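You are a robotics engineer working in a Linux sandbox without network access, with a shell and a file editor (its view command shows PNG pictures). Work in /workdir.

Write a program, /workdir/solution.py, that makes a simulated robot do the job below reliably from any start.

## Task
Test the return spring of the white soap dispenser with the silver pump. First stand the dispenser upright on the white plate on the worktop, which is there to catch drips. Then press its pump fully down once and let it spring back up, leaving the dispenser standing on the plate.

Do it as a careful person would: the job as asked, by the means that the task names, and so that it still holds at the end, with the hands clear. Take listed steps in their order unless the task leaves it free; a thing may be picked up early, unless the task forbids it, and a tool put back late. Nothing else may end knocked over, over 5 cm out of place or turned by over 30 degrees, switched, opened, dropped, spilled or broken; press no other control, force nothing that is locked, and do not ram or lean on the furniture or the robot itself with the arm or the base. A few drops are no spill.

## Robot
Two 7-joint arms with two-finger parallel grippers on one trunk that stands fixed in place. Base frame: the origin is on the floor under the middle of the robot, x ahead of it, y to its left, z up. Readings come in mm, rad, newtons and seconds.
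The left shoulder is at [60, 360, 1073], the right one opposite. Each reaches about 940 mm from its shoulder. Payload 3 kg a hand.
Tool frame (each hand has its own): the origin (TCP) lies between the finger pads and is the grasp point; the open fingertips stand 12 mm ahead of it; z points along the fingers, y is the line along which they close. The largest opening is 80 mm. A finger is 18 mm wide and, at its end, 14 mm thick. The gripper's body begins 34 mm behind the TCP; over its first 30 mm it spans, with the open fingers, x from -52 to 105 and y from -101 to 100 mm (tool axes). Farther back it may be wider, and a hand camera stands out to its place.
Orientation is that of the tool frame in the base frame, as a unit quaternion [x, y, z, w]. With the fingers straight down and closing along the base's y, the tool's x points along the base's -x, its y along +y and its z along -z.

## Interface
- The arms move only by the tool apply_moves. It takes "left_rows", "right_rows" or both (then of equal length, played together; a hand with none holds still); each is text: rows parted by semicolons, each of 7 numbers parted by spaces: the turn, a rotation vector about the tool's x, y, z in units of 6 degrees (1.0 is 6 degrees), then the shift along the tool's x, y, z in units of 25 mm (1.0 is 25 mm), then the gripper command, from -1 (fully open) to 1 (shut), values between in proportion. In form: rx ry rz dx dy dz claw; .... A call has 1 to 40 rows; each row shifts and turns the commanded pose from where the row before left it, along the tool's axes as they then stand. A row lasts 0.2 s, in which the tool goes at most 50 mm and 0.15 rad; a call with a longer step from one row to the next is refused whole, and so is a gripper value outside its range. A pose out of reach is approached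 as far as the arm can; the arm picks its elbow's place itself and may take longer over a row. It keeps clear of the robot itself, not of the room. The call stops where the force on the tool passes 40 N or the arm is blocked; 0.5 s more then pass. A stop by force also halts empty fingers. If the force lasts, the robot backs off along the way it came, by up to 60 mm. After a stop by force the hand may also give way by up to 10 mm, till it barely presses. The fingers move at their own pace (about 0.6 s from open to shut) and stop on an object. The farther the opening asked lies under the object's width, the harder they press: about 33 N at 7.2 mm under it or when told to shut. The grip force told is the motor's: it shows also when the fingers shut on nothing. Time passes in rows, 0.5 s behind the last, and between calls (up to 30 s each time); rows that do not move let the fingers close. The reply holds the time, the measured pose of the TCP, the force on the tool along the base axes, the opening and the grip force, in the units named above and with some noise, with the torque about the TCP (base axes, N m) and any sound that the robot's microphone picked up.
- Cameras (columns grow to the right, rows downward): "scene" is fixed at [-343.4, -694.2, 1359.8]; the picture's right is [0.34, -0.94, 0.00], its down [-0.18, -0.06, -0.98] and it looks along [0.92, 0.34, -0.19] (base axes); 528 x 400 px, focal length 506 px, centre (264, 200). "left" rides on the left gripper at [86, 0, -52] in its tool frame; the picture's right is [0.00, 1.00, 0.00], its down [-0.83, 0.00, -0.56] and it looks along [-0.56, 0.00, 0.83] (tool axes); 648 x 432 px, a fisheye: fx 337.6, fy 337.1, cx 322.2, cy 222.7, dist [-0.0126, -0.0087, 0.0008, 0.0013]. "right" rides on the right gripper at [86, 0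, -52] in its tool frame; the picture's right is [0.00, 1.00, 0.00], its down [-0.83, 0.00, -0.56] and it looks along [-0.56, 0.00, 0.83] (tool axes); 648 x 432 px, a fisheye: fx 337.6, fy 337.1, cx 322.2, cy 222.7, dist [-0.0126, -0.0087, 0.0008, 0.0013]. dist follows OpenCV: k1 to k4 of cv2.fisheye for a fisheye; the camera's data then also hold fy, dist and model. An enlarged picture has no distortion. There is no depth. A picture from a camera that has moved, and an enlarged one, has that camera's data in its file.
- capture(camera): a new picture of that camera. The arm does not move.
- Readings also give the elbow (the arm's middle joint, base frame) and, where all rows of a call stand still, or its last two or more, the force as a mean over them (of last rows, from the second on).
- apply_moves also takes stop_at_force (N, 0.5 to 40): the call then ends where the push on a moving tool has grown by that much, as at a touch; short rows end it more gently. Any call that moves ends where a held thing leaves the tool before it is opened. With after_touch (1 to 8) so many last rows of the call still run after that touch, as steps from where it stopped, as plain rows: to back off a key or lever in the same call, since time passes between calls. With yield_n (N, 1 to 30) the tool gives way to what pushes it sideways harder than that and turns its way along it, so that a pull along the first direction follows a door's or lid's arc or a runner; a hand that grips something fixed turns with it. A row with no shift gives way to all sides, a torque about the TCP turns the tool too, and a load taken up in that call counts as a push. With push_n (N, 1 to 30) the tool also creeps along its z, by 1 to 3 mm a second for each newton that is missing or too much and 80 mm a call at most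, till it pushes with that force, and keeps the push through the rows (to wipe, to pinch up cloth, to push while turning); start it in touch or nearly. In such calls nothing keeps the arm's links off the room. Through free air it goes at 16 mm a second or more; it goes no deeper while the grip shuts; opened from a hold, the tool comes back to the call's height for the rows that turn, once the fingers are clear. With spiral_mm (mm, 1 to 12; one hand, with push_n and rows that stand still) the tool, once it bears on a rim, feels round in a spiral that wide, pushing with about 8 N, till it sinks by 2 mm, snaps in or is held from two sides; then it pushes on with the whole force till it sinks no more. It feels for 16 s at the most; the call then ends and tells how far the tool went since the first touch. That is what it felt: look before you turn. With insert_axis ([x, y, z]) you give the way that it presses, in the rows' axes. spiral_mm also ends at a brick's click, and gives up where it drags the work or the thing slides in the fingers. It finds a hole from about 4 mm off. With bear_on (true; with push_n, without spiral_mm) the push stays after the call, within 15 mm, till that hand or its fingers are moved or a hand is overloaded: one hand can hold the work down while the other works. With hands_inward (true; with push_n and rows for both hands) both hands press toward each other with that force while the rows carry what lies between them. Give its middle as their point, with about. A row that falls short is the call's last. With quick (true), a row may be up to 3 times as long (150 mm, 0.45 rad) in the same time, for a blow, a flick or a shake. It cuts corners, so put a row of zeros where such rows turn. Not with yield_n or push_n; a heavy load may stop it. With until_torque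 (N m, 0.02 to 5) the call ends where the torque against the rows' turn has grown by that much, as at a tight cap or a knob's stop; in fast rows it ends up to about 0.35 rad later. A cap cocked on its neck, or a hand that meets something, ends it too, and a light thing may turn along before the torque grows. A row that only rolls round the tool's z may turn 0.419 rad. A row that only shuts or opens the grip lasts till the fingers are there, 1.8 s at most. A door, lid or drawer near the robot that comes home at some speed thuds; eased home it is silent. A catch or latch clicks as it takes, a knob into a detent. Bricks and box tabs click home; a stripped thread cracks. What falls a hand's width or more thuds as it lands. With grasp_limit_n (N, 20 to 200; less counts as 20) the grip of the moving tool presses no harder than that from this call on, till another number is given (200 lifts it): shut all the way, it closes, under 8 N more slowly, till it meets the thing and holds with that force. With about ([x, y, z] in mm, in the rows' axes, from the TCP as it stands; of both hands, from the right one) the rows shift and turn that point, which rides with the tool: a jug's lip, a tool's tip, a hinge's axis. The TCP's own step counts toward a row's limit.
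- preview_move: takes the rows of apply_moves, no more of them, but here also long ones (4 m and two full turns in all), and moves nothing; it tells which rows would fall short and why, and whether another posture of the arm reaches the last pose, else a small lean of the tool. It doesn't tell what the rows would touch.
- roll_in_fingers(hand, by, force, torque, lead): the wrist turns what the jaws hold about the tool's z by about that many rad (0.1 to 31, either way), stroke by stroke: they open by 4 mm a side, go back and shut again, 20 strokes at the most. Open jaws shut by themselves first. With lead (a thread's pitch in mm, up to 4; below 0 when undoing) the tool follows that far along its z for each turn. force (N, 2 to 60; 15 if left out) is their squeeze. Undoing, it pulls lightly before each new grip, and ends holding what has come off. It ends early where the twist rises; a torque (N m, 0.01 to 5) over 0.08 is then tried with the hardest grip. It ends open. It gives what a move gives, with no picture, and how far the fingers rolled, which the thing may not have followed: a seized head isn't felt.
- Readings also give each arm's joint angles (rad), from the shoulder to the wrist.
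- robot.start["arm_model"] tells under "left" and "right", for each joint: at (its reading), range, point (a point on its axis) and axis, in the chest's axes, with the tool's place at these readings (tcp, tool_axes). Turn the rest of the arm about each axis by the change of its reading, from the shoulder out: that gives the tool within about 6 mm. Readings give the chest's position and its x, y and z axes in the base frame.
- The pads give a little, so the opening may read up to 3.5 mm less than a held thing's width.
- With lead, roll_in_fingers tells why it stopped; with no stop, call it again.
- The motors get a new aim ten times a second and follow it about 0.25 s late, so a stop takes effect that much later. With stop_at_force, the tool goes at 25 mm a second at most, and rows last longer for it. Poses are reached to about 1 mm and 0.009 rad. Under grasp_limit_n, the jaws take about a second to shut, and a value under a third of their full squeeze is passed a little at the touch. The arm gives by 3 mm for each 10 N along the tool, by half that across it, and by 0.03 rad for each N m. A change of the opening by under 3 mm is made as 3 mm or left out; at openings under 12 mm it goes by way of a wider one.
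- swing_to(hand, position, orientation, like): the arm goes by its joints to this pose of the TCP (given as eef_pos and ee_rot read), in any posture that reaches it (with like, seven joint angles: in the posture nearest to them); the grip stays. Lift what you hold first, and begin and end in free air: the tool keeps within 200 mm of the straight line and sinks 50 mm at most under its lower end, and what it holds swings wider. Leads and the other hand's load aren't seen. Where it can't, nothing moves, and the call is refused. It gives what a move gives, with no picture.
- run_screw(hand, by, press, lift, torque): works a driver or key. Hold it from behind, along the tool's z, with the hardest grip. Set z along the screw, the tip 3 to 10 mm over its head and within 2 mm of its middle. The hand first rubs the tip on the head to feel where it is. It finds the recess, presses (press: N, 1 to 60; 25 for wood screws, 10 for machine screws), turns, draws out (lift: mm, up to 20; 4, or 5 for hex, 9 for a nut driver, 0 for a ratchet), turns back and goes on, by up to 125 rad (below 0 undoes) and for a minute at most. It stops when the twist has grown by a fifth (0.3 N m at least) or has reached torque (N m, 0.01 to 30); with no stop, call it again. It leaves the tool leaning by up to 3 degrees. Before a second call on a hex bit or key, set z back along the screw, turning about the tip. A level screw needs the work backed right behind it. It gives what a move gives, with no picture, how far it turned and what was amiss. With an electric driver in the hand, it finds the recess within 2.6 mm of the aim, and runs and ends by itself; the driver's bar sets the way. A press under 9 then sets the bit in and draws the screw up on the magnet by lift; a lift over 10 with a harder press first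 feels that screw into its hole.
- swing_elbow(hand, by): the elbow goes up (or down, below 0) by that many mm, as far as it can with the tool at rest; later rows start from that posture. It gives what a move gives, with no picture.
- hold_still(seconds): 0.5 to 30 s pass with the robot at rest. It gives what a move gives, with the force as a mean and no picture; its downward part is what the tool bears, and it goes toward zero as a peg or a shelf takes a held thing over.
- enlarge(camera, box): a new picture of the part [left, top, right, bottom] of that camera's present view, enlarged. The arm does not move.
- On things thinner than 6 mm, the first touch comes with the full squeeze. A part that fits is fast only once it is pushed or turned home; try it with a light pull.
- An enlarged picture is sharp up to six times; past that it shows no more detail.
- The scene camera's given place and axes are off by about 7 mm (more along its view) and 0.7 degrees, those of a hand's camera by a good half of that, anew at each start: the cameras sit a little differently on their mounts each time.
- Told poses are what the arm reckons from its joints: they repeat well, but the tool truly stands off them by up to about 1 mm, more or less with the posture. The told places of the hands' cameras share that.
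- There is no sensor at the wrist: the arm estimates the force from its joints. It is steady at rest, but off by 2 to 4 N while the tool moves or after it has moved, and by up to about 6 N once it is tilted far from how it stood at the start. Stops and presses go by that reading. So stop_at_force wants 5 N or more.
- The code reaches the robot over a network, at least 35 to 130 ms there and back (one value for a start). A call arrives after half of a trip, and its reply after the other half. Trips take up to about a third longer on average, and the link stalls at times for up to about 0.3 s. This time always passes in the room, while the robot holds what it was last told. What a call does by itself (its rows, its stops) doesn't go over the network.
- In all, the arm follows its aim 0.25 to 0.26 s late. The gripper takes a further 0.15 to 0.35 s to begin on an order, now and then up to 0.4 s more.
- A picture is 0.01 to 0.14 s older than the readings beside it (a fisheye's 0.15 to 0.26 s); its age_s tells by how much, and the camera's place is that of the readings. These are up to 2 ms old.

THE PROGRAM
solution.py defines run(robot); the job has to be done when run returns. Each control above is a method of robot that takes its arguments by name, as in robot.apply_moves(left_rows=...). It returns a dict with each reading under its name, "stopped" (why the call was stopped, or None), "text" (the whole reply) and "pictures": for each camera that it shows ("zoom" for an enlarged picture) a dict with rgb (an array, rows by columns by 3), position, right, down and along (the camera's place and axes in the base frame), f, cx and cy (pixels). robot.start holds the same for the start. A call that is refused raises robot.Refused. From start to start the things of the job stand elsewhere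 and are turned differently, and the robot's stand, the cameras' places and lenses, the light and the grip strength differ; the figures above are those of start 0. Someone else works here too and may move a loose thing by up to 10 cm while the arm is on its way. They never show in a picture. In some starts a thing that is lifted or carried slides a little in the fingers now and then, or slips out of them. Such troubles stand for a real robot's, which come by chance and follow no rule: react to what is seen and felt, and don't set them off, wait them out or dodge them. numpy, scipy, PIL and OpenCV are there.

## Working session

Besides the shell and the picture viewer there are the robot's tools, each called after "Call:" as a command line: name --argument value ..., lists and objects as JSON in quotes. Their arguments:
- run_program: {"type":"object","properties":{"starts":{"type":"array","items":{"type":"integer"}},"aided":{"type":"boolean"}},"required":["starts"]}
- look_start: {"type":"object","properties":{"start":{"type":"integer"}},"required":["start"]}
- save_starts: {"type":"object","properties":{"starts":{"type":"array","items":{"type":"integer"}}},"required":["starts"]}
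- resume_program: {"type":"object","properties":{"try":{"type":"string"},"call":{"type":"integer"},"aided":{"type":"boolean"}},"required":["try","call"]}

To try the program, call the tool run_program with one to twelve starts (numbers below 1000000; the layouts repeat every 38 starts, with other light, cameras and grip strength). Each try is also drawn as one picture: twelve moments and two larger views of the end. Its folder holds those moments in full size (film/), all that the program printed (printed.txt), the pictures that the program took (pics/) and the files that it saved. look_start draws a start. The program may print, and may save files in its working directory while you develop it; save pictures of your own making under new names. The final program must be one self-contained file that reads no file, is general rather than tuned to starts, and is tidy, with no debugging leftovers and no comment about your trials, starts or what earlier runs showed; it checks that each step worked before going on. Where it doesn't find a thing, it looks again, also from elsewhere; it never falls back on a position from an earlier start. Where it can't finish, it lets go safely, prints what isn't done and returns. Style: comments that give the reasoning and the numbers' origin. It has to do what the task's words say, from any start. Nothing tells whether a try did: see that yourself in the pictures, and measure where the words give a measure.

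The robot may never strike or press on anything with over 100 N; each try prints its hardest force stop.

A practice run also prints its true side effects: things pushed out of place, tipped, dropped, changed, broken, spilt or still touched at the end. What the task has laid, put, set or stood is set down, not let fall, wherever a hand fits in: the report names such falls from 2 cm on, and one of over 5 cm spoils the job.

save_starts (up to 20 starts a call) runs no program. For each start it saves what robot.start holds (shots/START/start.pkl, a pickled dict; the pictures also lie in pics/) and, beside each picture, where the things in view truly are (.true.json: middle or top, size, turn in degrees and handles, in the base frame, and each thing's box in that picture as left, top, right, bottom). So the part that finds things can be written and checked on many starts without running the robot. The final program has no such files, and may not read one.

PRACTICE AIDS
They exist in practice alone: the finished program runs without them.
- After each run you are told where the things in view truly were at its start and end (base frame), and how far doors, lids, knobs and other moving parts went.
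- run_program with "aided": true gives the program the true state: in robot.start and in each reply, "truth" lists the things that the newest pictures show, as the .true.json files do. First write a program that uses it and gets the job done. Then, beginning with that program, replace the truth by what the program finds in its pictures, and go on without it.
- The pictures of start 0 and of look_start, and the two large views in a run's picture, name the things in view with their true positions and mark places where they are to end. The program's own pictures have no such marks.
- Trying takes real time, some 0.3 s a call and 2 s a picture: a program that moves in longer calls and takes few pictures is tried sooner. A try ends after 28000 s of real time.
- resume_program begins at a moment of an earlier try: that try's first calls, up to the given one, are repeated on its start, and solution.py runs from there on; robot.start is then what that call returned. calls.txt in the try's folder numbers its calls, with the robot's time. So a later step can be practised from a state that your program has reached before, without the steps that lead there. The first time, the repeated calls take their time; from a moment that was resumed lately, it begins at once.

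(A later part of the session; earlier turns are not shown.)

```bash
cd /workdir; ls; ls runs; wc -l src/* dev/*; cat src/a_head.py src/b_eyes.py
```

```text
dev
pics
runs
shots
solution.py
src
start0
summ.py
003_start1
004_start0
005_start0
006_start1
006_start2
007_start0
007_start1
007_start13
007_start18
007_start21
007_start22
007_start5
007_start9
   36 src/a_head.py
   73 src/b_eyes.py
  132 src/c_room.py
   81 src/d_hand.py
   72 src/e_plan.py
  109 dev/aided_job.py
   45 dev/geo.py
   32 dev/kin.py
   16 dev/map.py
   10 dev/plantest.py
   20 dev/reach.py
  626 total
"""Stand the soap dispenser on the plate, then press its pump fully down once.

Units are mm, rad, N and s, in the robot's base frame unless "kitchen" is said.
"""
import cv2
import numpy as np
from scipy.optimize import least_squares
from scipy.spatial.transform import Rotation

UP = np.array([0.0, 0.0, 1.0])
SHOULDER = {"left": np.array([60.0, 360.0, 1073.0]), "right": np.array([60.0, -360.0, 1073.0])}
OPEN, SHUT = -1.0, 1.0

WORKTOP, HOB_TOP = 910.0, 916.0
HOB_WIDTH, HOB_DEPTH = 590.0, 510.0
PLATE_RADIUS, PLATE_RIM, PLATE_WELL = 94.0, 928.0, 917.0

BODY_HALF, BODY_HEIGHT, BODY_ROUND = 36.0, 112.0, 8.0
HEAD_TOP, STROKE = 166.0, 13.0

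GRIP_TILT = np.radians(33.0)
GRIP_BACK, GRIP_HEIGHT = 17.0, 90.0
APPROACH = 70.0
CARRY_Z = 940.0


class Trouble(Exception):
    """Something that keeps the job from going on."""


def unit(angle):
    return np.array([np.cos(angle), np.sin(angle), 0.0])


def wrap(angle):
    return (angle + np.pi) % (2 * np.pi) - np.pi


# ---------------------------------------------------------------- pictures

class View:
    """A picture with its camera."""

    def __init__(self, picture, shift=(0.0, 0.0, 0.0)):
        self.rgb = np.asarray(picture["rgb"], np.float32)
        self.position = np.asarray(picture["position"], float) + shift
        self.axes = np.array([picture["right"], picture["down"], picture["along"]], float)
        self.focal = np.array([picture["f"], picture.get("fy", picture["f"])], float)
        self.centre = np.array([picture["cx"], picture["cy"]], float)
        self.dist = picture["dist"] if picture.get("model") == "fisheye" else None
        self.size = np.array(self.rgb.shape[1::-1])

    def project(self, points):
        p = (np.asarray(points, float) - self.position) @ self.axes.T
        if self.dist is None:
            return p[..., :2] / np.maximum(p[..., 2:], 1e-3) * self.focal + self.centre
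        r = np.hypot(p[..., 0], p[..., 1]) + 1e-9
        t = np.arctan2(r, p[..., 2])
        bent = t * np.polyval([*self.dist[::-1], 1.0], t * t)
        return p[..., :2] * (bent / r)[..., None] * self.focal + self.centre

    def sees(self, pixels):
        ok = np.all((pixels > 2) & (pixels < self.size - 3), axis=-1)
        if self.dist is not None:
            ok &= np.linalg.norm((pixels - self.centre) / self.focal, axis=-1) < 1.0
        return ok

    @staticmethod
    def read(image, pixels):
        flat = np.clip(pixels, -1e4, 1e4).reshape(-1, 2).astype(np.float32)
        padded = np.zeros((-len(flat) % 1024 + len(flat), 2), np.float32)
        padded[:len(flat)] = flat
        values = cv2.remap(image, padded.reshape(-1, 1024, 2), None, cv2.INTER_LINEAR,
                           borderMode=cv2.BORDER_REPLICATE)
        return values.reshape(len(padded), -1)[:len(flat)].reshape(*pixels.shape[:-1], *image.shape[2:])


def find_kitchen(views):
    """The kitchen's frame, from the black hob in its light worktop; None if it isn't seen."""
    along = np.linspace(-0.47, 0.47, 30) * HOB_WIDTH
    deep = np.linspace(15, 280, 12)
    edge = np.array([(0, v, HOB_TOP) for v in along]
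                    + [(u, s * HOB_WIDTH / 2, HOB_TOP) for s in (1, -1) for u in deep])
    out = np.array([(-1, 0, 0)] * 30 + [(0, s, 0) for s in (1, -1) for _ in deep], float)
    lights = []
    for view in views:
        grey = cv2.GaussianBlur(view.rgb.mean(2), (0, 0), 1.0)
        lights.append(np.clip(grey / np.percentile(grey, 85), 0.2, 0.6) / 0.4 - 0.5)

    def contrast(guesses, reach):
        c, s = np.cos(guesses[:, 2:]), np.sin(guesses[:, 2:])
        total = 0
        for view, light in zip(views, lights):
            values = []
            for p in (edge + reach * out, edge - reach * out):
                pixels = view.project(np.stack([guesses[:, :1] + c * p[:, 0] - s * p[:, 1],
                                                guesses[:, 1:2] + s * p[:, 0] + c * p[:, 1],
                                                0 * c + p[:, 2]], -1))
                values.append(np.where(view.sees(pixels), view.read(light, pixels), np.nan))
            total = total + np.nan_to_num(values[0] - values[1]).mean(1)
        return total / len(views)

    best = np.array([600.0, 0.0, 0.0])
    for spans, counts, reach in (((350, 600, 1.2), (15, 25, 21), 40), ((50, 50, 0.12), (7, 7, 7), 15),
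                                 ((16, 16, 0.04), (9, 9, 9), 4), ((4, 4, 0.01), (5, 5, 5), 2)):
        grid = np.meshgrid(*[np.linspace(-s, s, n) for s, n in zip(spans, counts)])
        guesses = best + np.stack(grid, -1).reshape(-1, 3)
        best = guesses[np.argmax(contrast(guesses, reach))]
    return Kitchen(best[:2], best[2]) if contrast(best[None], 12)[0] > 0.5 else None
```

```bash
cd /workdir; cat src/c_room.py src/d_hand.py src/e_plan.py
```

```text
# ---------------------------------------------------------------- the room

class Kitchen:
    """The kitchen's frame: origin at the middle of the hob's front edge, u to the wall, v left."""

    SOLIDS = np.array([
        (-92, 600, -2000, 656, 0, HOB_TOP),      # worktop with the hob
        (-2000, 0, -2000, -617, 0, WORKTOP),     # its other leg, with the sink
        (505, 900, -2000, 2000, 0, 2500),        # back wall
        (175, 600, 330, 660, 1355, 2500),        # wall cupboards and their handles
        (135, 175, 370, 400, 1395, 1600),
        (175, 600, -2000, -297, 1355, 2500),
        (135, 175, -370, -340, 1395, 1600),
        (60, 600, -300, 330, 1635, 2500),        # hood
        (-80, 600, 665, 1300, 0, 1800),          # fridge
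        (285, 600, 410, 620, 0, 1165),           # kettle
        (330, 600, -470, -170, 0, 1240),         # oven gloves and utensil pot
        (285, 600, -560, -310, 0, 928),          # the board under the pot
        (410, 600, -900, -560, 0, 1200),         # boards leaning on the wall
        (130, 600, -1400, -850, 0, 1120),        # toaster
    ], float)

    def __init__(self, origin, angle):
        self.origin = np.array([origin[0], origin[1], 0.0])
        self.angle = angle
        self.axes = np.array([unit(angle), unit(angle + np.pi / 2), UP])

    def to_base(self, points):
        return self.origin + np.asarray(points, float) @ self.axes

    def from_base(self, points):
        return (np.asarray(points, float) - self.origin) @ self.axes.T

    def distance(self, points):
        """How far each point lies from the nearest solid."""
        p = self.from_base(points)[..., None, :]
        out = np.maximum(np.maximum(self.SOLIDS[:, 0::2] - p, p - self.SOLIDS[:, 1::2]), 0)
        return np.linalg.norm(out, axis=-1).min(-1)

    def route(self, start, end):
        """Corners of a way over the worktop that passes behind the hob's keys."""
        a, b = self.from_base(start), self.from_base(end)
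        line = np.linspace(a, b, 40)
        corners = []
        if np.any((line[:, 0] < 110) & (line[:, 1] > -275) & (line[:, 1] < 215)):
            corners = [self.to_base((115, v, 0)) for v in (-280, 220)
                       if min(a[1], b[1]) < v < max(a[1], b[1])]
        if b[1] < a[1]:
            corners.reverse()
        return np.array([start, *corners, end])[:, :2]


# ---------------------------------------------------------------- hand poses

def tool_axes(pose):
    """Rotation matrices of poses (x, y, z, heading, tilt, roll)."""
    pose = np.asarray(pose, float)
    angles = np.stack([pose[..., 3], pose[..., 5], pose[..., 4] + np.pi / 2], -1)
    return Rotation.from_euler("ZXY", angles.reshape(-1, 3)).as_matrix().reshape(*pose.shape[:-1], 3, 3)


def pose_from(position, axes, near_heading):
    heading, roll, pitch = Rotation.from_matrix(axes).as_euler("ZXY")
    heading = near_heading + wrap(heading - near_heading)
    return np.array([*position, heading, wrap(pitch - np.pi / 2), roll])


def pose_by(foot, heading, back, height, tilt):
    return np.array([*(np.asarray(foot) - back * unit(heading) + height * UP), heading, tilt, 0.0])


def grip_pose(foot, heading):
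    return pose_by(foot, heading, GRIP_BACK, GRIP_HEIGHT, GRIP_TILT)


def backed(pose, distance):
    out = np.array(pose)
    out[:3] -= distance * tool_axes(pose)[:, 2]
    return out


def stand_off(foot, heading):
    return pose_by(foot, heading, 85.0, 215.0, np.radians(62))


def bearing(side, point):
    d = np.asarray(point)[..., :2] - SHOULDER[side][:2]
    return np.arctan2(d[..., 1], d[..., 0])


def within_wrist_range(side, point, heading):
    middle = bearing(side, point) - np.radians(25)
    return middle + wrap(heading - middle)


def sample(path, step=40.0, turn=0.15):
    out = [np.asarray(path[0], float)]
    for end in path[1:]:
        start = out[-1]
        n = max(np.linalg.norm(end[:3] - start[:3]) / step, np.linalg.norm(end[3:] - start[3:]) / turn)
        out.extend(np.linspace(start, end, max(1, int(np.ceil(n))) + 1)[1:])
    return np.array(out)


HAND_BALLS = np.array(
    [(0, y, z, 26) for y in (-80, -40, 0, 40, 80) for z in (-55, -90)]
    + [(0, -46, -5, 18), (0, 46, -5, 18), (95, 0, -68, 20), (-40, 0, -64, 25),
       (0, 0, -135, 60), (0, 0, -200, 50), (0, 0, -245, 50)], float)


def strain(side, poses, kitchen):
    """For each pose, how badly it suits the arm: 0 is easy, infinite is out of the question."""
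    axes = tool_axes(poses)
    centre = poses[:, :3] - 200 * axes[:, :, 2]
    to_shoulder = SHOULDER[side] - centre
    along = np.sum(to_shoulder * axes[:, :, 2], 1)
    across = to_shoulder - along[:, None] * axes[:, :, 2]
    wide = np.linalg.norm(across, axis=1)
    nearest, farthest = np.hypot(along, wide - 88), np.hypot(along, wide + 88)
    inward = across / np.maximum(wide, 1e-6)[:, None]
    sideways = np.cross(axes[:, :, 2], inward)
    wrists = np.stack([centre + 88 * (np.cos(a) * inward + np.sin(a) * sideways)
                       for a in np.radians([-70, 0, 70])], 1)
    balls = poses[:, None, :3] + np.einsum("nij,kj->nki", axes, HAND_BALLS[:, :3])
    gap = np.minimum((kitchen.distance(balls) - HAND_BALLS[:, 3]).min(1),
                     kitchen.distance(wrists).min(1) - 62)
    twist = np.abs(poses[:, 3] - bearing(side, poses) + np.radians(25))
    cost = (np.maximum(nearest - 640, 0) / 50) ** 2 + (np.maximum(430 - farthest, 0) / 100) ** 2 \
        + (np.maximum(twist - 1.3, 0) / 1.0) ** 2 + (np.maximum(30 - gap, 0) / 20) ** 2
    return np.where((nearest > 716) | (farthest < 230) | (gap < 8), np.inf, cost)


# ---------------------------------------------------------------- moving

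class Link:
    """The robot, and the newest readings that it sent."""

    def __init__(self, robot):
        self.robot = robot
        self.readings = dict(robot.start)

    def call(self, control, **arguments):
        reply = getattr(self.robot, control)(**arguments)
        self.readings.update(reply)
        return reply


class Hand:
    def __init__(self, link, side):
        self.link, self.side = link, side
        self.claw = OPEN
        self.heading = 0.0
        self.holding = False

    def read(self, name):
        return np.asarray(self.link.readings[f"{self.side}_{name}"], float)

    @property
    def pose(self):
        return pose_from(self.read("eef_pos"), Rotation.from_quat(self.read("ee_rot")).as_matrix(),
                         self.heading)

    def rows(self, poses):
        axes = tool_axes(poses)
        back = axes[:-1].transpose(0, 2, 1)
        turns = Rotation.from_matrix(back @ axes[1:]).as_rotvec() / np.radians(6)
        shifts = np.einsum("nij,nj->ni", back, np.diff(poses[:, :3], axis=0)) / 25
        return [" ".join(f"{x:.4f}" for x in (*turn, *shift, self.claw))
                for turn, shift in zip(turns, shifts)]

    def still(self, count):
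        return [f"0 0 0 0 0 0 {self.claw}"] * count

    def send(self, rows, **options):
        return self.link.call("apply_moves", **{f"{self.side}_rows": ";".join(rows)}, **options)

    def can_follow(self, path):
        """Whether the arm, from where it is, could go through these poses."""
        for scale in (1, 1.5, 2, 3, 5, 10):
            poses = sample([self.pose, *path], 50 * scale, 0.15 * scale)
            if len(poses) <= 41:
                break
        try:
            reply = self.link.robot.preview_move(**{f"{self.side}_rows": ";".join(self.rows(poses))})
        except self.link.robot.Refused:
            return False
        self.why = reply["text"]
        return "fall short" not in reply["text"]

    def go(self, *path, step=35.0, turn=0.12, **options):
        """Go through the poses; None if the hand got there, else why not."""
        poses = sample([self.pose, *path], step, turn)
        for first in range(0, len(poses) - 1, 37):
            part = poses[first:first + 38]
            reply = self.send(self.rows(part) + self.still(2), **options)
            self.heading = part[np.argmin(np.linalg.norm(part[:, :3] - self.read("eef_pos"), axis=1)
                                          - 1e-3 * np.arange(len(part))), 3]
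            if reply["stopped"]:
                return reply["stopped"]
            off = self.pose - part[-1]
            if np.linalg.norm(off[:3]) > 8 or np.abs(off[3:]).max() > 0.06:
                return "fell short"
        return None

    def set_claw(self, claw):
        self.claw = claw
        self.send(self.still(6))

    def force(self):
        self.link.call("hold_still", seconds=0.5)
        return self.read("mean force")


# ---------------------------------------------------------------- planning

class Carry:
    """One hand taking the dispenser from one foot point to another."""

    def __init__(self, side, kitchen, start, start_heading, end, end_heading):
        self.side, self.start, self.end = side, start, end
        self.start_heading, self.end_heading = start_heading, end_heading
        corners = kitchen.route(start, end)
        gone = np.r_[0, np.cumsum(np.linalg.norm(np.diff(corners, axis=0), axis=1) + 1e-3)]
        self.way = [grip_pose((*xy, CARRY_Z), start_heading + share * (end_heading - start_heading))
                    for xy, share in zip(corners, gone / gone[-1])]
        take, leave = grip_pose(start, start_heading), grip_pose(end, end_heading)
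        self.path = [stand_off(start, start_heading), backed(take, APPROACH), take, *self.way,
                     leave, backed(leave, APPROACH), stand_off(end, end_heading)]
        costs = strain(side, sample(self.path, 60, 0.3), kitchen)
        self.cost = costs.max() + 0.3 * costs.mean() + 0.1 * abs(end_heading - start_heading)

    def __repr__(self):
        return (f"{self.side} {np.round(self.start)} {np.degrees(self.start_heading):.0f} -> "
                f"{np.round(self.end)} {np.degrees(self.end_heading):.0f} cost {self.cost:.2f}")


def end_strain(side, kitchen, foot, heading):
    grip = grip_pose(foot, heading)
    return strain(side, np.array([grip, backed(grip, APPROACH), stand_off(foot, heading)]), kitchen).max()


def usable(side, kitchen, foot, headings):
    headings = within_wrist_range(side, foot, np.asarray(headings))
    return [h for h in headings if np.isfinite(end_strain(side, kitchen, foot, h))]


def faces(spout):
    return spout + np.radians([0, 90, -90])


ANY_HEADING = np.radians(np.arange(0, 360, 15))


def carries(side, kitchen, start, spout, end):
    options = [Carry(side, kitchen, start, a, end, b)
               for a in usable(side, kitchen, start, faces(spout))
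               for b in usable(side, kitchen, end, ANY_HEADING)]
    return sorted((c for c in options if np.isfinite(c.cost)), key=lambda c: c.cost)


RELAY_COST = 2.0


def plans(kitchen, foot, spout, goal):
    """First carries of all ways to the goal, the easiest first."""
    found = [(c.cost, c) for side in SHOULDER for c in carries(side, kitchen, foot, spout, goal)]
    spots = [kitchen.to_base((135, v, HOB_TOP)) for v in (-220, -110, 0, 110)] \
        + [kitchen.to_base((u, -365, WORKTOP)) for u in (0, 100)]
    for spot in spots:
        if min(np.linalg.norm((spot - p)[:2]) for p in (foot, goal)) < 40:
            continue
        for second in SHOULDER:
            ends = usable(second, kitchen, goal, ANY_HEADING)
            if not ends:
                continue
            last = min(end_strain(second, kitchen, goal, h) for h in ends)
            first = "left" if second == "right" else "right"
            for c in carries(first, kitchen, foot, spout, spot):
                turned = spout + c.end_heading - c.start_heading
                regrip = min(end_strain(second, kitchen, spot, h)
                             for h in within_wrist_range(second, spot, faces(turned)))
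                found.append((c.cost + max(regrip, last) + RELAY_COST, c))
    return [c for cost, c in sorted(found, key=lambda f: f[0]) if np.isfinite(cost)]
```

```bash
cd /workdir; cat dev/aided_job.py; cat dev/geo.py
```

```text
import pickle,builtins
LOG=open('log.txt','w')
def print(*a): builtins.print(*a,file=LOG,flush=True)
class Recorder:
    def __init__(s, robot):
        s.r=robot; s.start=robot.start; s.Refused=robot.Refused; s.log=[]; s.T={}; s.n=0; s.tag='start'; s.last=dict(robot.start); s.note(robot.start,'start',{})
    def note(s,rep,name,kw):
        for t in rep.get('truth',[]): s.T[t['name']]=t
        s.last.update({k:v for k,v in rep.items() if k not in('pictures','truth','text')})
        if rep.get('pictures'):
            s.log.append(dict(tag=s.tag,n=s.n,pictures=rep['pictures'],truth=dict(s.T),read=dict(s.last)))
        if name in('apply_moves','hold_still'):
            side='left' if 'left_rows' in kw else 'right' if 'right_rows' in kw else s.side
            s.side=side; d=s.T.get('soap dispenser',{});p=s.T.get('side plate',{})
            print(s.n,s.tag,rep['time'],side[0],rep[side+'_eef_pos'],'F',rep[side+'_contact_force'],'gap',rep[side+'_finger_gap'],rep[side+'_finger_force'],'el',[round(x) for x in rep[side+'_elbow']],'| D',d.get('centre'),d.get('yaw'),d.get('tilt'),'P',p.get('centre'),'pump',s.T.get('soap pump',{}).get('now'),rep['stopped'] or '',rep.get('sound',''))
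    def __getattr__(s,name):
        def f(**kw):
            s.n+=1; rep=getattr(s.r,name)(**kw); s.note(rep,name,kw); return rep
        return f

def survey_pose(side, point):
    heading = bearing(side, point)
    reach = np.clip(np.linalg.norm((point - SHOULDER[side])[:2]) - 150, 290, 690)
    return np.array([*(SHOULDER[side] + reach * unit(heading))[:2], 1250, heading, np.pi / 2, 0])
def park_pose(side):
    heading = np.radians(10 if side == "left" else -10)
    return np.array([*(SHOULDER[side] + 270 * unit(heading))[:2], 1270, heading, np.pi / 2, 0])

def run(robot):
    robot=Recorder(robot)
    try: job(robot)
    finally: pickle.dump(robot.log,open('log.pkl','wb'))

def job(robot):
    link=Link(robot); hands={s:Hand(link,s) for s in SHOULDER}
    K=find_kitchen([View(robot.start['pictures'][c]) for c in ('left','right')])
    def D():
        t=robot.T['soap dispenser']; return np.array([*t['centre'][:2],t['centre'][2]-64]),np.radians(t['yaw']-90)
    def P(): return np.array([*robot.T['side plate']['centre'][:2],917.])
    def look(h,tag,point=None):
        robot.tag=tag; r=link.call('capture',camera=h.side)
        if point is not None:
            v=View(r['pictures'][h.side]); c=v.project(point); w=min(200,337*130/np.linalg.norm(point-v.position))
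            link.call('enlarge',camera=h.side,box=[int(max(0,c[0]-w)),int(max(0,c[1]-w)),int(min(648,c[0]+w)),int(min(432,c[1]+w))])
    def must(x):
        if x: print('FAILED',x); raise Trouble(x)
    robot.tag='survey'
    for side,v in (('left',490),('right',-470)):
        h=hands[side]; p=h.pose; u=K.from_base(p[:3])[0]; path=[]
        if u>-30: p[:3]-=(u+30)*K.axes[0]; path.append(p)
        must(h.go(*path,survey_pose(side,K.to_base((70,v,WORKTOP)))))
    look(hands['left'],'survey_plate',P()); look(hands['right'],'survey_disp',D()[0]+[0,0,90])
    for leg in range(7):
        foot,spout=D()
        if np.linalg.norm((foot-P())[:2])<20: break
        options=plans(K,foot,spout,P()); c=None
        for o in options[:30]:
            other=hands['left' if o.side=='right' else 'right']; robot.tag='park'
            if np.linalg.norm(other.pose[:3]-park_pose(other.side)[:3])>10: must(other.go(park_pose(other.side)))
            if hands[o.side].can_follow(o.path): c=o; break
            print('no',o,hands[o.side].why[:200])
        print('PLAN',c); h=hands[c.side]
        robot.tag='to_standoff'; must(h.go(c.path[0])); look(h,'standoff',foot+[0,0,90])
        if np.linalg.norm(D()[0]-foot)>3: print('MOVED'); continue
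        robot.tag='to_pre'; must(h.go(c.path[1],step=20)); look(h,'pre')
        if np.linalg.norm(D()[0]-foot)>3: print('MOVED'); h.go(c.path[0]); continue
        robot.tag='in'; must(h.go(c.path[2],step=5,stop_at_force=8)); look(h,'ingrip')
        if np.linalg.norm(D()[0]-foot)>3: print('MOVED'); h.go(c.path[1],c.path[0]); continue
        robot.tag='shut'; h.set_claw(SHUT); h.force(); look(h,'shut')
        def slid(): return h.pose[2]-GRIP_HEIGHT-D()[0][2]
        robot.tag='lift'; why=h.go(c.way[0],step=8); h.force(); look(h,'lifted')
        if slid()>8: why='slid'
        pts=sample(c.way,150,9)
        for p in pts[1:]:
            if why: break
            robot.tag='carry'; why=h.go(p,step=22,turn=.08); look(h,'carry')
            if slid()>8: why=why or 'slid'
        if why:
            print('STOP',why); h.force(); look(h,'lost')
            if why=='slid':
                p=h.pose; p[2]-=40; h.go(p,step=3,stop_at_force=7)
            h.set_claw(OPEN); p=h.pose; h.go(backed(p,70)); look(h,'lost_back'); q=backed(p,70); q[2]+=100; q[4]=1.1; h.go(q); look(h,'lost_up')
            if robot.T['soap dispenser']['tilt']>3: return
            continue
        robot.tag='lower'; leave=c.path[-3].copy(); leave[2]-=10
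        h.go(leave,step=3,stop_at_force=7); h.force(); look(h,'down')
        robot.tag='open'; h.set_claw(OPEN); look(h,'opened')
        robot.tag='out'; must(h.go(backed(h.pose,APPROACH),step=10)); look(h,'out'); must(h.go(c.path[-1])); look(h,'after',c.end+[0,0,90])
    robot.tag='topress'
    must(hands['right'].go(park_pose('right'))); h=hands['left']
    foot,_=D()
    opts=[]
    for tilt in (90,75,60):
        for hd in within_wrist_range('left',foot,ANY_HEADING):
            lk=pose_by(foot,hd,20,HEAD_TOP+70,np.radians(tilt)); pr=pose_by(foot,hd,0,HEAD_TOP+12,np.radians(tilt))
            opts.append((strain('left',np.array([lk,pr]),K).max()+(90-tilt)/60+.2*abs(hd-bearing('left',foot)),lk,pr))
    opts.sort(key=lambda o:o[0]); cost,lk,pr=opts[0]; print('PRESS',cost,pr.round(2))
    must(h.go(lk)); look(h,'prepress',foot+[0,0,110])
    h.set_claw(SHUT); hover=pr.copy(); hover[2]+=10; must(h.go(hover,step=10)); f0=h.force(); look(h,'hover')
    robot.tag='press'
    down=tool_axes(hover).T@(-UP)*2/25
    zs=[]
    for i in range(25):
        r=h.send(['0 0 0 %.4f %.4f %.4f 1'%tuple(down)]+h.still(2)); zs.append(h.pose[2])
        if r['stopped'] or h.read('contact_force')[2]-f0[2]>34 or (i>3 and zs[-3]-zs[-1]<.4): break
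    look(h,'pressed')
    robot.tag='release'; h.send(['0 0 0 %.4f %.4f %.4f 1'%tuple(-down)]*(i+1)+h.still(2)); look(h,'released'); must(h.go(lk)); h.set_claw(OPEN); look(h,'final',foot+[0,0,110])
import numpy as np, cv2, pickle, json
def load(s):
    st=pickle.load(open(f'/workdir/shots/{s}/start.pkl','rb'))
    T={}
    for c in('scene','left','right'):
        for t in json.load(open(f'/workdir/shots/{s}/pics/000_{c}.true.json'))['things']: T[t['name']]=t
    return st,T
def loadpic(path):
    p=json.load(open(path.replace('.png','.json')))
    p={k:(np.array(v) if isinstance(v,list) else v) for k,v in p.items()}
    p['rgb']=cv2.imread(path)[:,:,::-1].copy()
    return p
def project(p,X):
    X=np.asarray(X,float)-p['position']
    x,y,z=X@p['right'],X@p['down'],X@p['along']
    if p.get('model')=='fisheye':
        r=np.hypot(x,y)+1e-9; t=np.arctan2(r,z); k=p['dist']; t2=t*t
        s=t*(1+t2*(k[0]+t2*(k[1]+t2*(k[2]+t2*k[3]))))/r
        return np.stack([p['f']*x*s+p['cx'],p['fy']*y*s+p['cy']],-1)
    z=np.maximum(z,1e-3)
    return np.stack([p['f']*x/z+p['cx'],p.get('fy',p['f'])*y/z+p['cy']],-1)
def ray(p,uv):
    uv=np.asarray(uv,float)
    a=(uv[...,0]-p['cx'])/p['f']; b=(uv[...,1]-p['cy'])/p.get('fy',p['f'])
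    if p.get('model')=='fisheye':
        td=np.hypot(a,b)+1e-12; t=td.copy(); k=p['dist']
        for _ in range(8):
            t2=t*t; t=td/(1+t2*(k[0]+t2*(k[1]+t2*(k[2]+t2*k[3]))))
        x,y,z=a/td*np.sin(t),b/td*np.sin(t),np.cos(t)
    else: x,y,z=a,b,np.ones_like(a)
    d=x[...,None]*p['right']+y[...,None]*p['down']+z[...,None]*p['along']
    return d/np.linalg.norm(d,axis=-1,keepdims=True)
def onplane(p,uv,z):
    d=ray(p,uv); return p['position']+d*((z-p['position'][2])/d[...,2])[...,None]
def ortho(p,x0,x1,y0,y1,z,res=2):
    xs=np.arange(x1,x0,-res); ys=np.arange(y1,y0,-res)
    X=np.stack(np.broadcast_arrays(xs[:,None],ys[None,:],z),-1)
    uv=project(p,X).astype(np.float32)
    return cv2.remap(p['rgb'],uv[...,0],uv[...,1],cv2.INTER_LINEAR)
def kitchen_truth(s):
    st,T=load(s)
    return st,T
def Kframe(key,ang):
    u=np.array([np.cos(ang),np.sin(ang),0]);v=np.array([-u[1],u[0],0])
    return np.array([key[0],key[1],0])-35*u-135*v,u,v
```

```bash
cd /workdir; for s in 1 0; do echo == $s; cut -c1-260 runs/007_start$s/log.txt; done
```

```text
== 1
1 survey 3.5 l [444.6, 360.1, 1249.3] F [1.6, 0.2, 0.6] gap 80.0 0.1 el [-27, 411, 1384] | D [665.0, -604.0, 974.0] -9.0 0 P [537.0, 362.0, 919.0] pump -0.0  
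2 survey 5.4 r [457.8, -538.1, 1249.5] F [0.9, 1.2, 0.2] gap 80.0 0.0 el [16, -360, 1397] | D [665.0, -604.0, 974.0] -9.0 0 P [537.0, 362.0, 919.0] pump -0.0  
7 park 8.1 l [325.6, 406.8, 1269.5] F [-0.2, 0.4, -0.7] gap 80.0 0.0 el [-128, 420, 1333] | D [665.0, -604.0, 974.0] -9.0 0 P [537.0, 362.0, 919.0] pump -0.0  
PLAN right [ 665. -604.  910.] -9 -> [537. 362. 917.] 30 cost 0.26
9 to_standoff 10.4 r [581.2, -591.4, 1125.2] F [-0.8, -0.3, -0.5] gap 80.0 0.0 el [79, -385, 1398] | D [665.0, -604.0, 974.0] -9.0 0 P [537.0, 362.0, 919.0] pump -0.0  
12 to_pre 13.2 r [590.6, -592.1, 1038.2] F [-1.2, -0.2, -0.2] gap 80.0 0.0 el [137, -388, 1389] | D [665.0, -604.0, 974.0] -9.0 0 P [537.0, 362.0, 919.0] pump -0.0  
14 in 17.1 r [648.6, -601.1, 1000.3] F [-0.3, 0.2, 0.3] gap 80.0 0.2 el [214, -363, 1361] | D [665.0, -604.0, 974.0] -9.0 0 P [537.0, 362.0, 919.0] pump -0.0  
16 shut 19.5 r [648.3, -601.3, 1000.3] F [0.0, 0.1, -0.2] gap 72.0 24.1 el [214, -363, 1361] | D [665.0, -604.0, 974.0] -9.0 0 P [537.0, 362.0, 919.0] pump -0.0  
17 shut 20.6 r [648.3, -601.3, 1000.3] F [-1.2, 0.5, -0.1] gap 72.0 24.5 el [214, -363, 1361] | D [665.0, -604.0, 974.0] -9.0 0 P [537.0, 362.0, 919.0] pump -0.0  
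19 lift 22.6 r [648.8, -601.2, 1030.1] F [0.7, -0.6, -6.2] gap 72.0 24.7 el [197, -368, 1369] | D [665.0, -604.0, 1004.0] -9.0 0 P [537.0, 362.0, 919.0] pump -0.0  
20 lift 23.7 r [648.7, -601.3, 1030.0] F [0.8, -0.4, -6.2] gap 72.0 24.5 el [197, -368, 1369] | D [665.0, -604.0, 1004.0] -9.0 0 P [537.0, 362.0, 919.0] pump -0.0  
22 carry 26.0 r [635.9, -504.7, 1029.9] F [-1.1, -1.6, -4.6] gap 72.0 23.5 el [164, -363, 1382] | D [652.0, -506.0, 1004.0] -5.0 0 P [537.0, 362.0, 919.0] pump -0.0  
24 carry 28.2 r [622.2, -408.8, 1030.4] F [-1.0, -0.7, -4.6] gap 72.0 24.0 el [145, -363, 1388] | D [639.0, -409.0, 1004.0] -2.0 1 P [537.0, 362.0, 919.0] pump -0.0  
26 carry 30.9 r [622.1, -285.6, 1030.1] F [-0.8, -0.9, -4.8] gap 72.0 23.7 el [130, -253, 1373] | D [639.0, -284.0, 1004.0] 4.0 0 P [537.0, 362.0, 919.0] pump -0.0  
28 carry 33.4 r [623.0, -162.0, 1030.2] F [0.0, -0.8, -5.9] gap 72.0 23.9 el [102, -164, 1331] | D [639.0, -159.0, 1004.0] 9.0 0 P [537.0, 362.0, 919.0] pump -0.0  
30 carry 35.9 r [624.1, -38.1, 1030.9] F [1.2, -1.2, -5.1] gap 72.0 24.4 el [113, -141, 1309] | D [640.0, -34.0, 1004.0] 13.0 0 P [537.0, 362.0, 919.0] pump -0.0  
32 carry 38.2 r [623.0, 85.0, 1029.2] F [-0.5, -1.7, -4.9] gap 72.0 24.4 el [154, -126, 1281] | D [638.0, 90.0, 1002.0] 18.0 0 P [537.0, 362.0, 919.0] pump -0.0  
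34 carry 40.8 r [572.7, 219.0, 1029.8] F [-0.5, -1.5, -5.9] gap 72.0 24.1 el [183, -97, 1221] | D [587.0, 226.0, 1003.0] 24.0 0 P [537.0, 362.0, 919.0] pump -0.0  
36 carry 42.2 r [559.4, 250.7, 1029.8] F [0.9, -0.4, -5.6] gap 72.0 23.6 el [184, -79, 1183] | D [574.0, 258.0, 1003.0] 26.0 0 P [537.0, 362.0, 919.0] pump -0.0  
STOP fell short
38 carry 43.5 r [559.6, 250.6, 1029.7] F [0.9, -0.3, -5.7] gap 72.0 24.2 el [184, -79, 1182] | D [574.0, 258.0, 1003.0] 26.0 0 P [537.0, 362.0, 919.0] pump -0.0  
40 lost 45.6 r [559.8, 250.3, 1029.7] F [1.6, -1.0, -0.6] gap 80.0 0.2 el [185, -79, 1182] | D [575.0, 257.0, 986.0] 22.0 5 P [540.0, 360.0, 929.0] pump -0.0  
41 lost 47.0 r [506.7, 225.0, 1067.6] F [0.5, 1.0, 0.0] gap 80.0 0.1 el [125, -99, 1259] | D [580.0, 237.0, 983.0] 20.0 21 P [540.0, 363.0, 919.0] pump -0.0  
43 lost_back 48.0 r [507.0, 224.5, 1078.0] F [0.6, 0.1, 0.4] gap 80.0 0.0 el [138, -100, 1255] | D [580.0, 237.0, 983.0] 20.0 21 P [540.0, 363.0, 919.0] pump -0.0  
== 0
1 survey 3.5 l [536.4, 326.8, 1250.5] F [-0.5, 1.0, 2.0] gap 79.9 0.0 el [65, 382, 1399] | D [699.0, -719.0, 974.0] -97.0 0 P [703.0, 301.0, 919.0] pump -0.0  
2 survey 6.3 r [554.6, -582.9, 1250.2] F [-0.6, 0.5, -0.9] gap 79.9 0.1 el [120, -391, 1392] | D [699.0, -719.0, 974.0] -97.0 0 P [703.0, 301.0, 919.0] pump -0.0  
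7 park 9.6 l [326.0, 406.1, 1268.2] F [-1.2, 2.5, 0.0] gap 79.9 0.1 el [-128, 430, 1331] | D [699.0, -719.0, 974.0] -97.0 0 P [703.0, 301.0, 919.0] pump -0.0  
PLAN right [ 699. -719.  910.] -97 -> [703. 301. 917.] 45 cost 1.43
9 to_standoff 13.1 r [710.4, -633.9, 1126.0] F [0.3, -2.0, -0.5] gap 79.9 0.1 el [264, -391, 1326] | D [699.0, -719.0, 974.0] -97.0 0 P [703.0, 301.0, 919.0] pump -0.0  
12 to_pre 15.3 r [707.9, -644.3, 1038.4] F [0.5, 0.5, 1.0] gap 79.9 0.1 el [293, -356, 1301] | D [717.0, -771.0, 974.0] -99.0 0 P [703.0, 301.0, 919.0] pump -0.0  
MOVED
14 pre 17.4 r [709.1, -634.3, 1125.1] F [0.8, -0.3, -0.7] gap 79.9 0.1 el [264, -391, 1326] | D [717.0, -771.0, 974.0] -99.0 0 P [703.0, 301.0, 919.0] pump -0.0  
PLAN None
```

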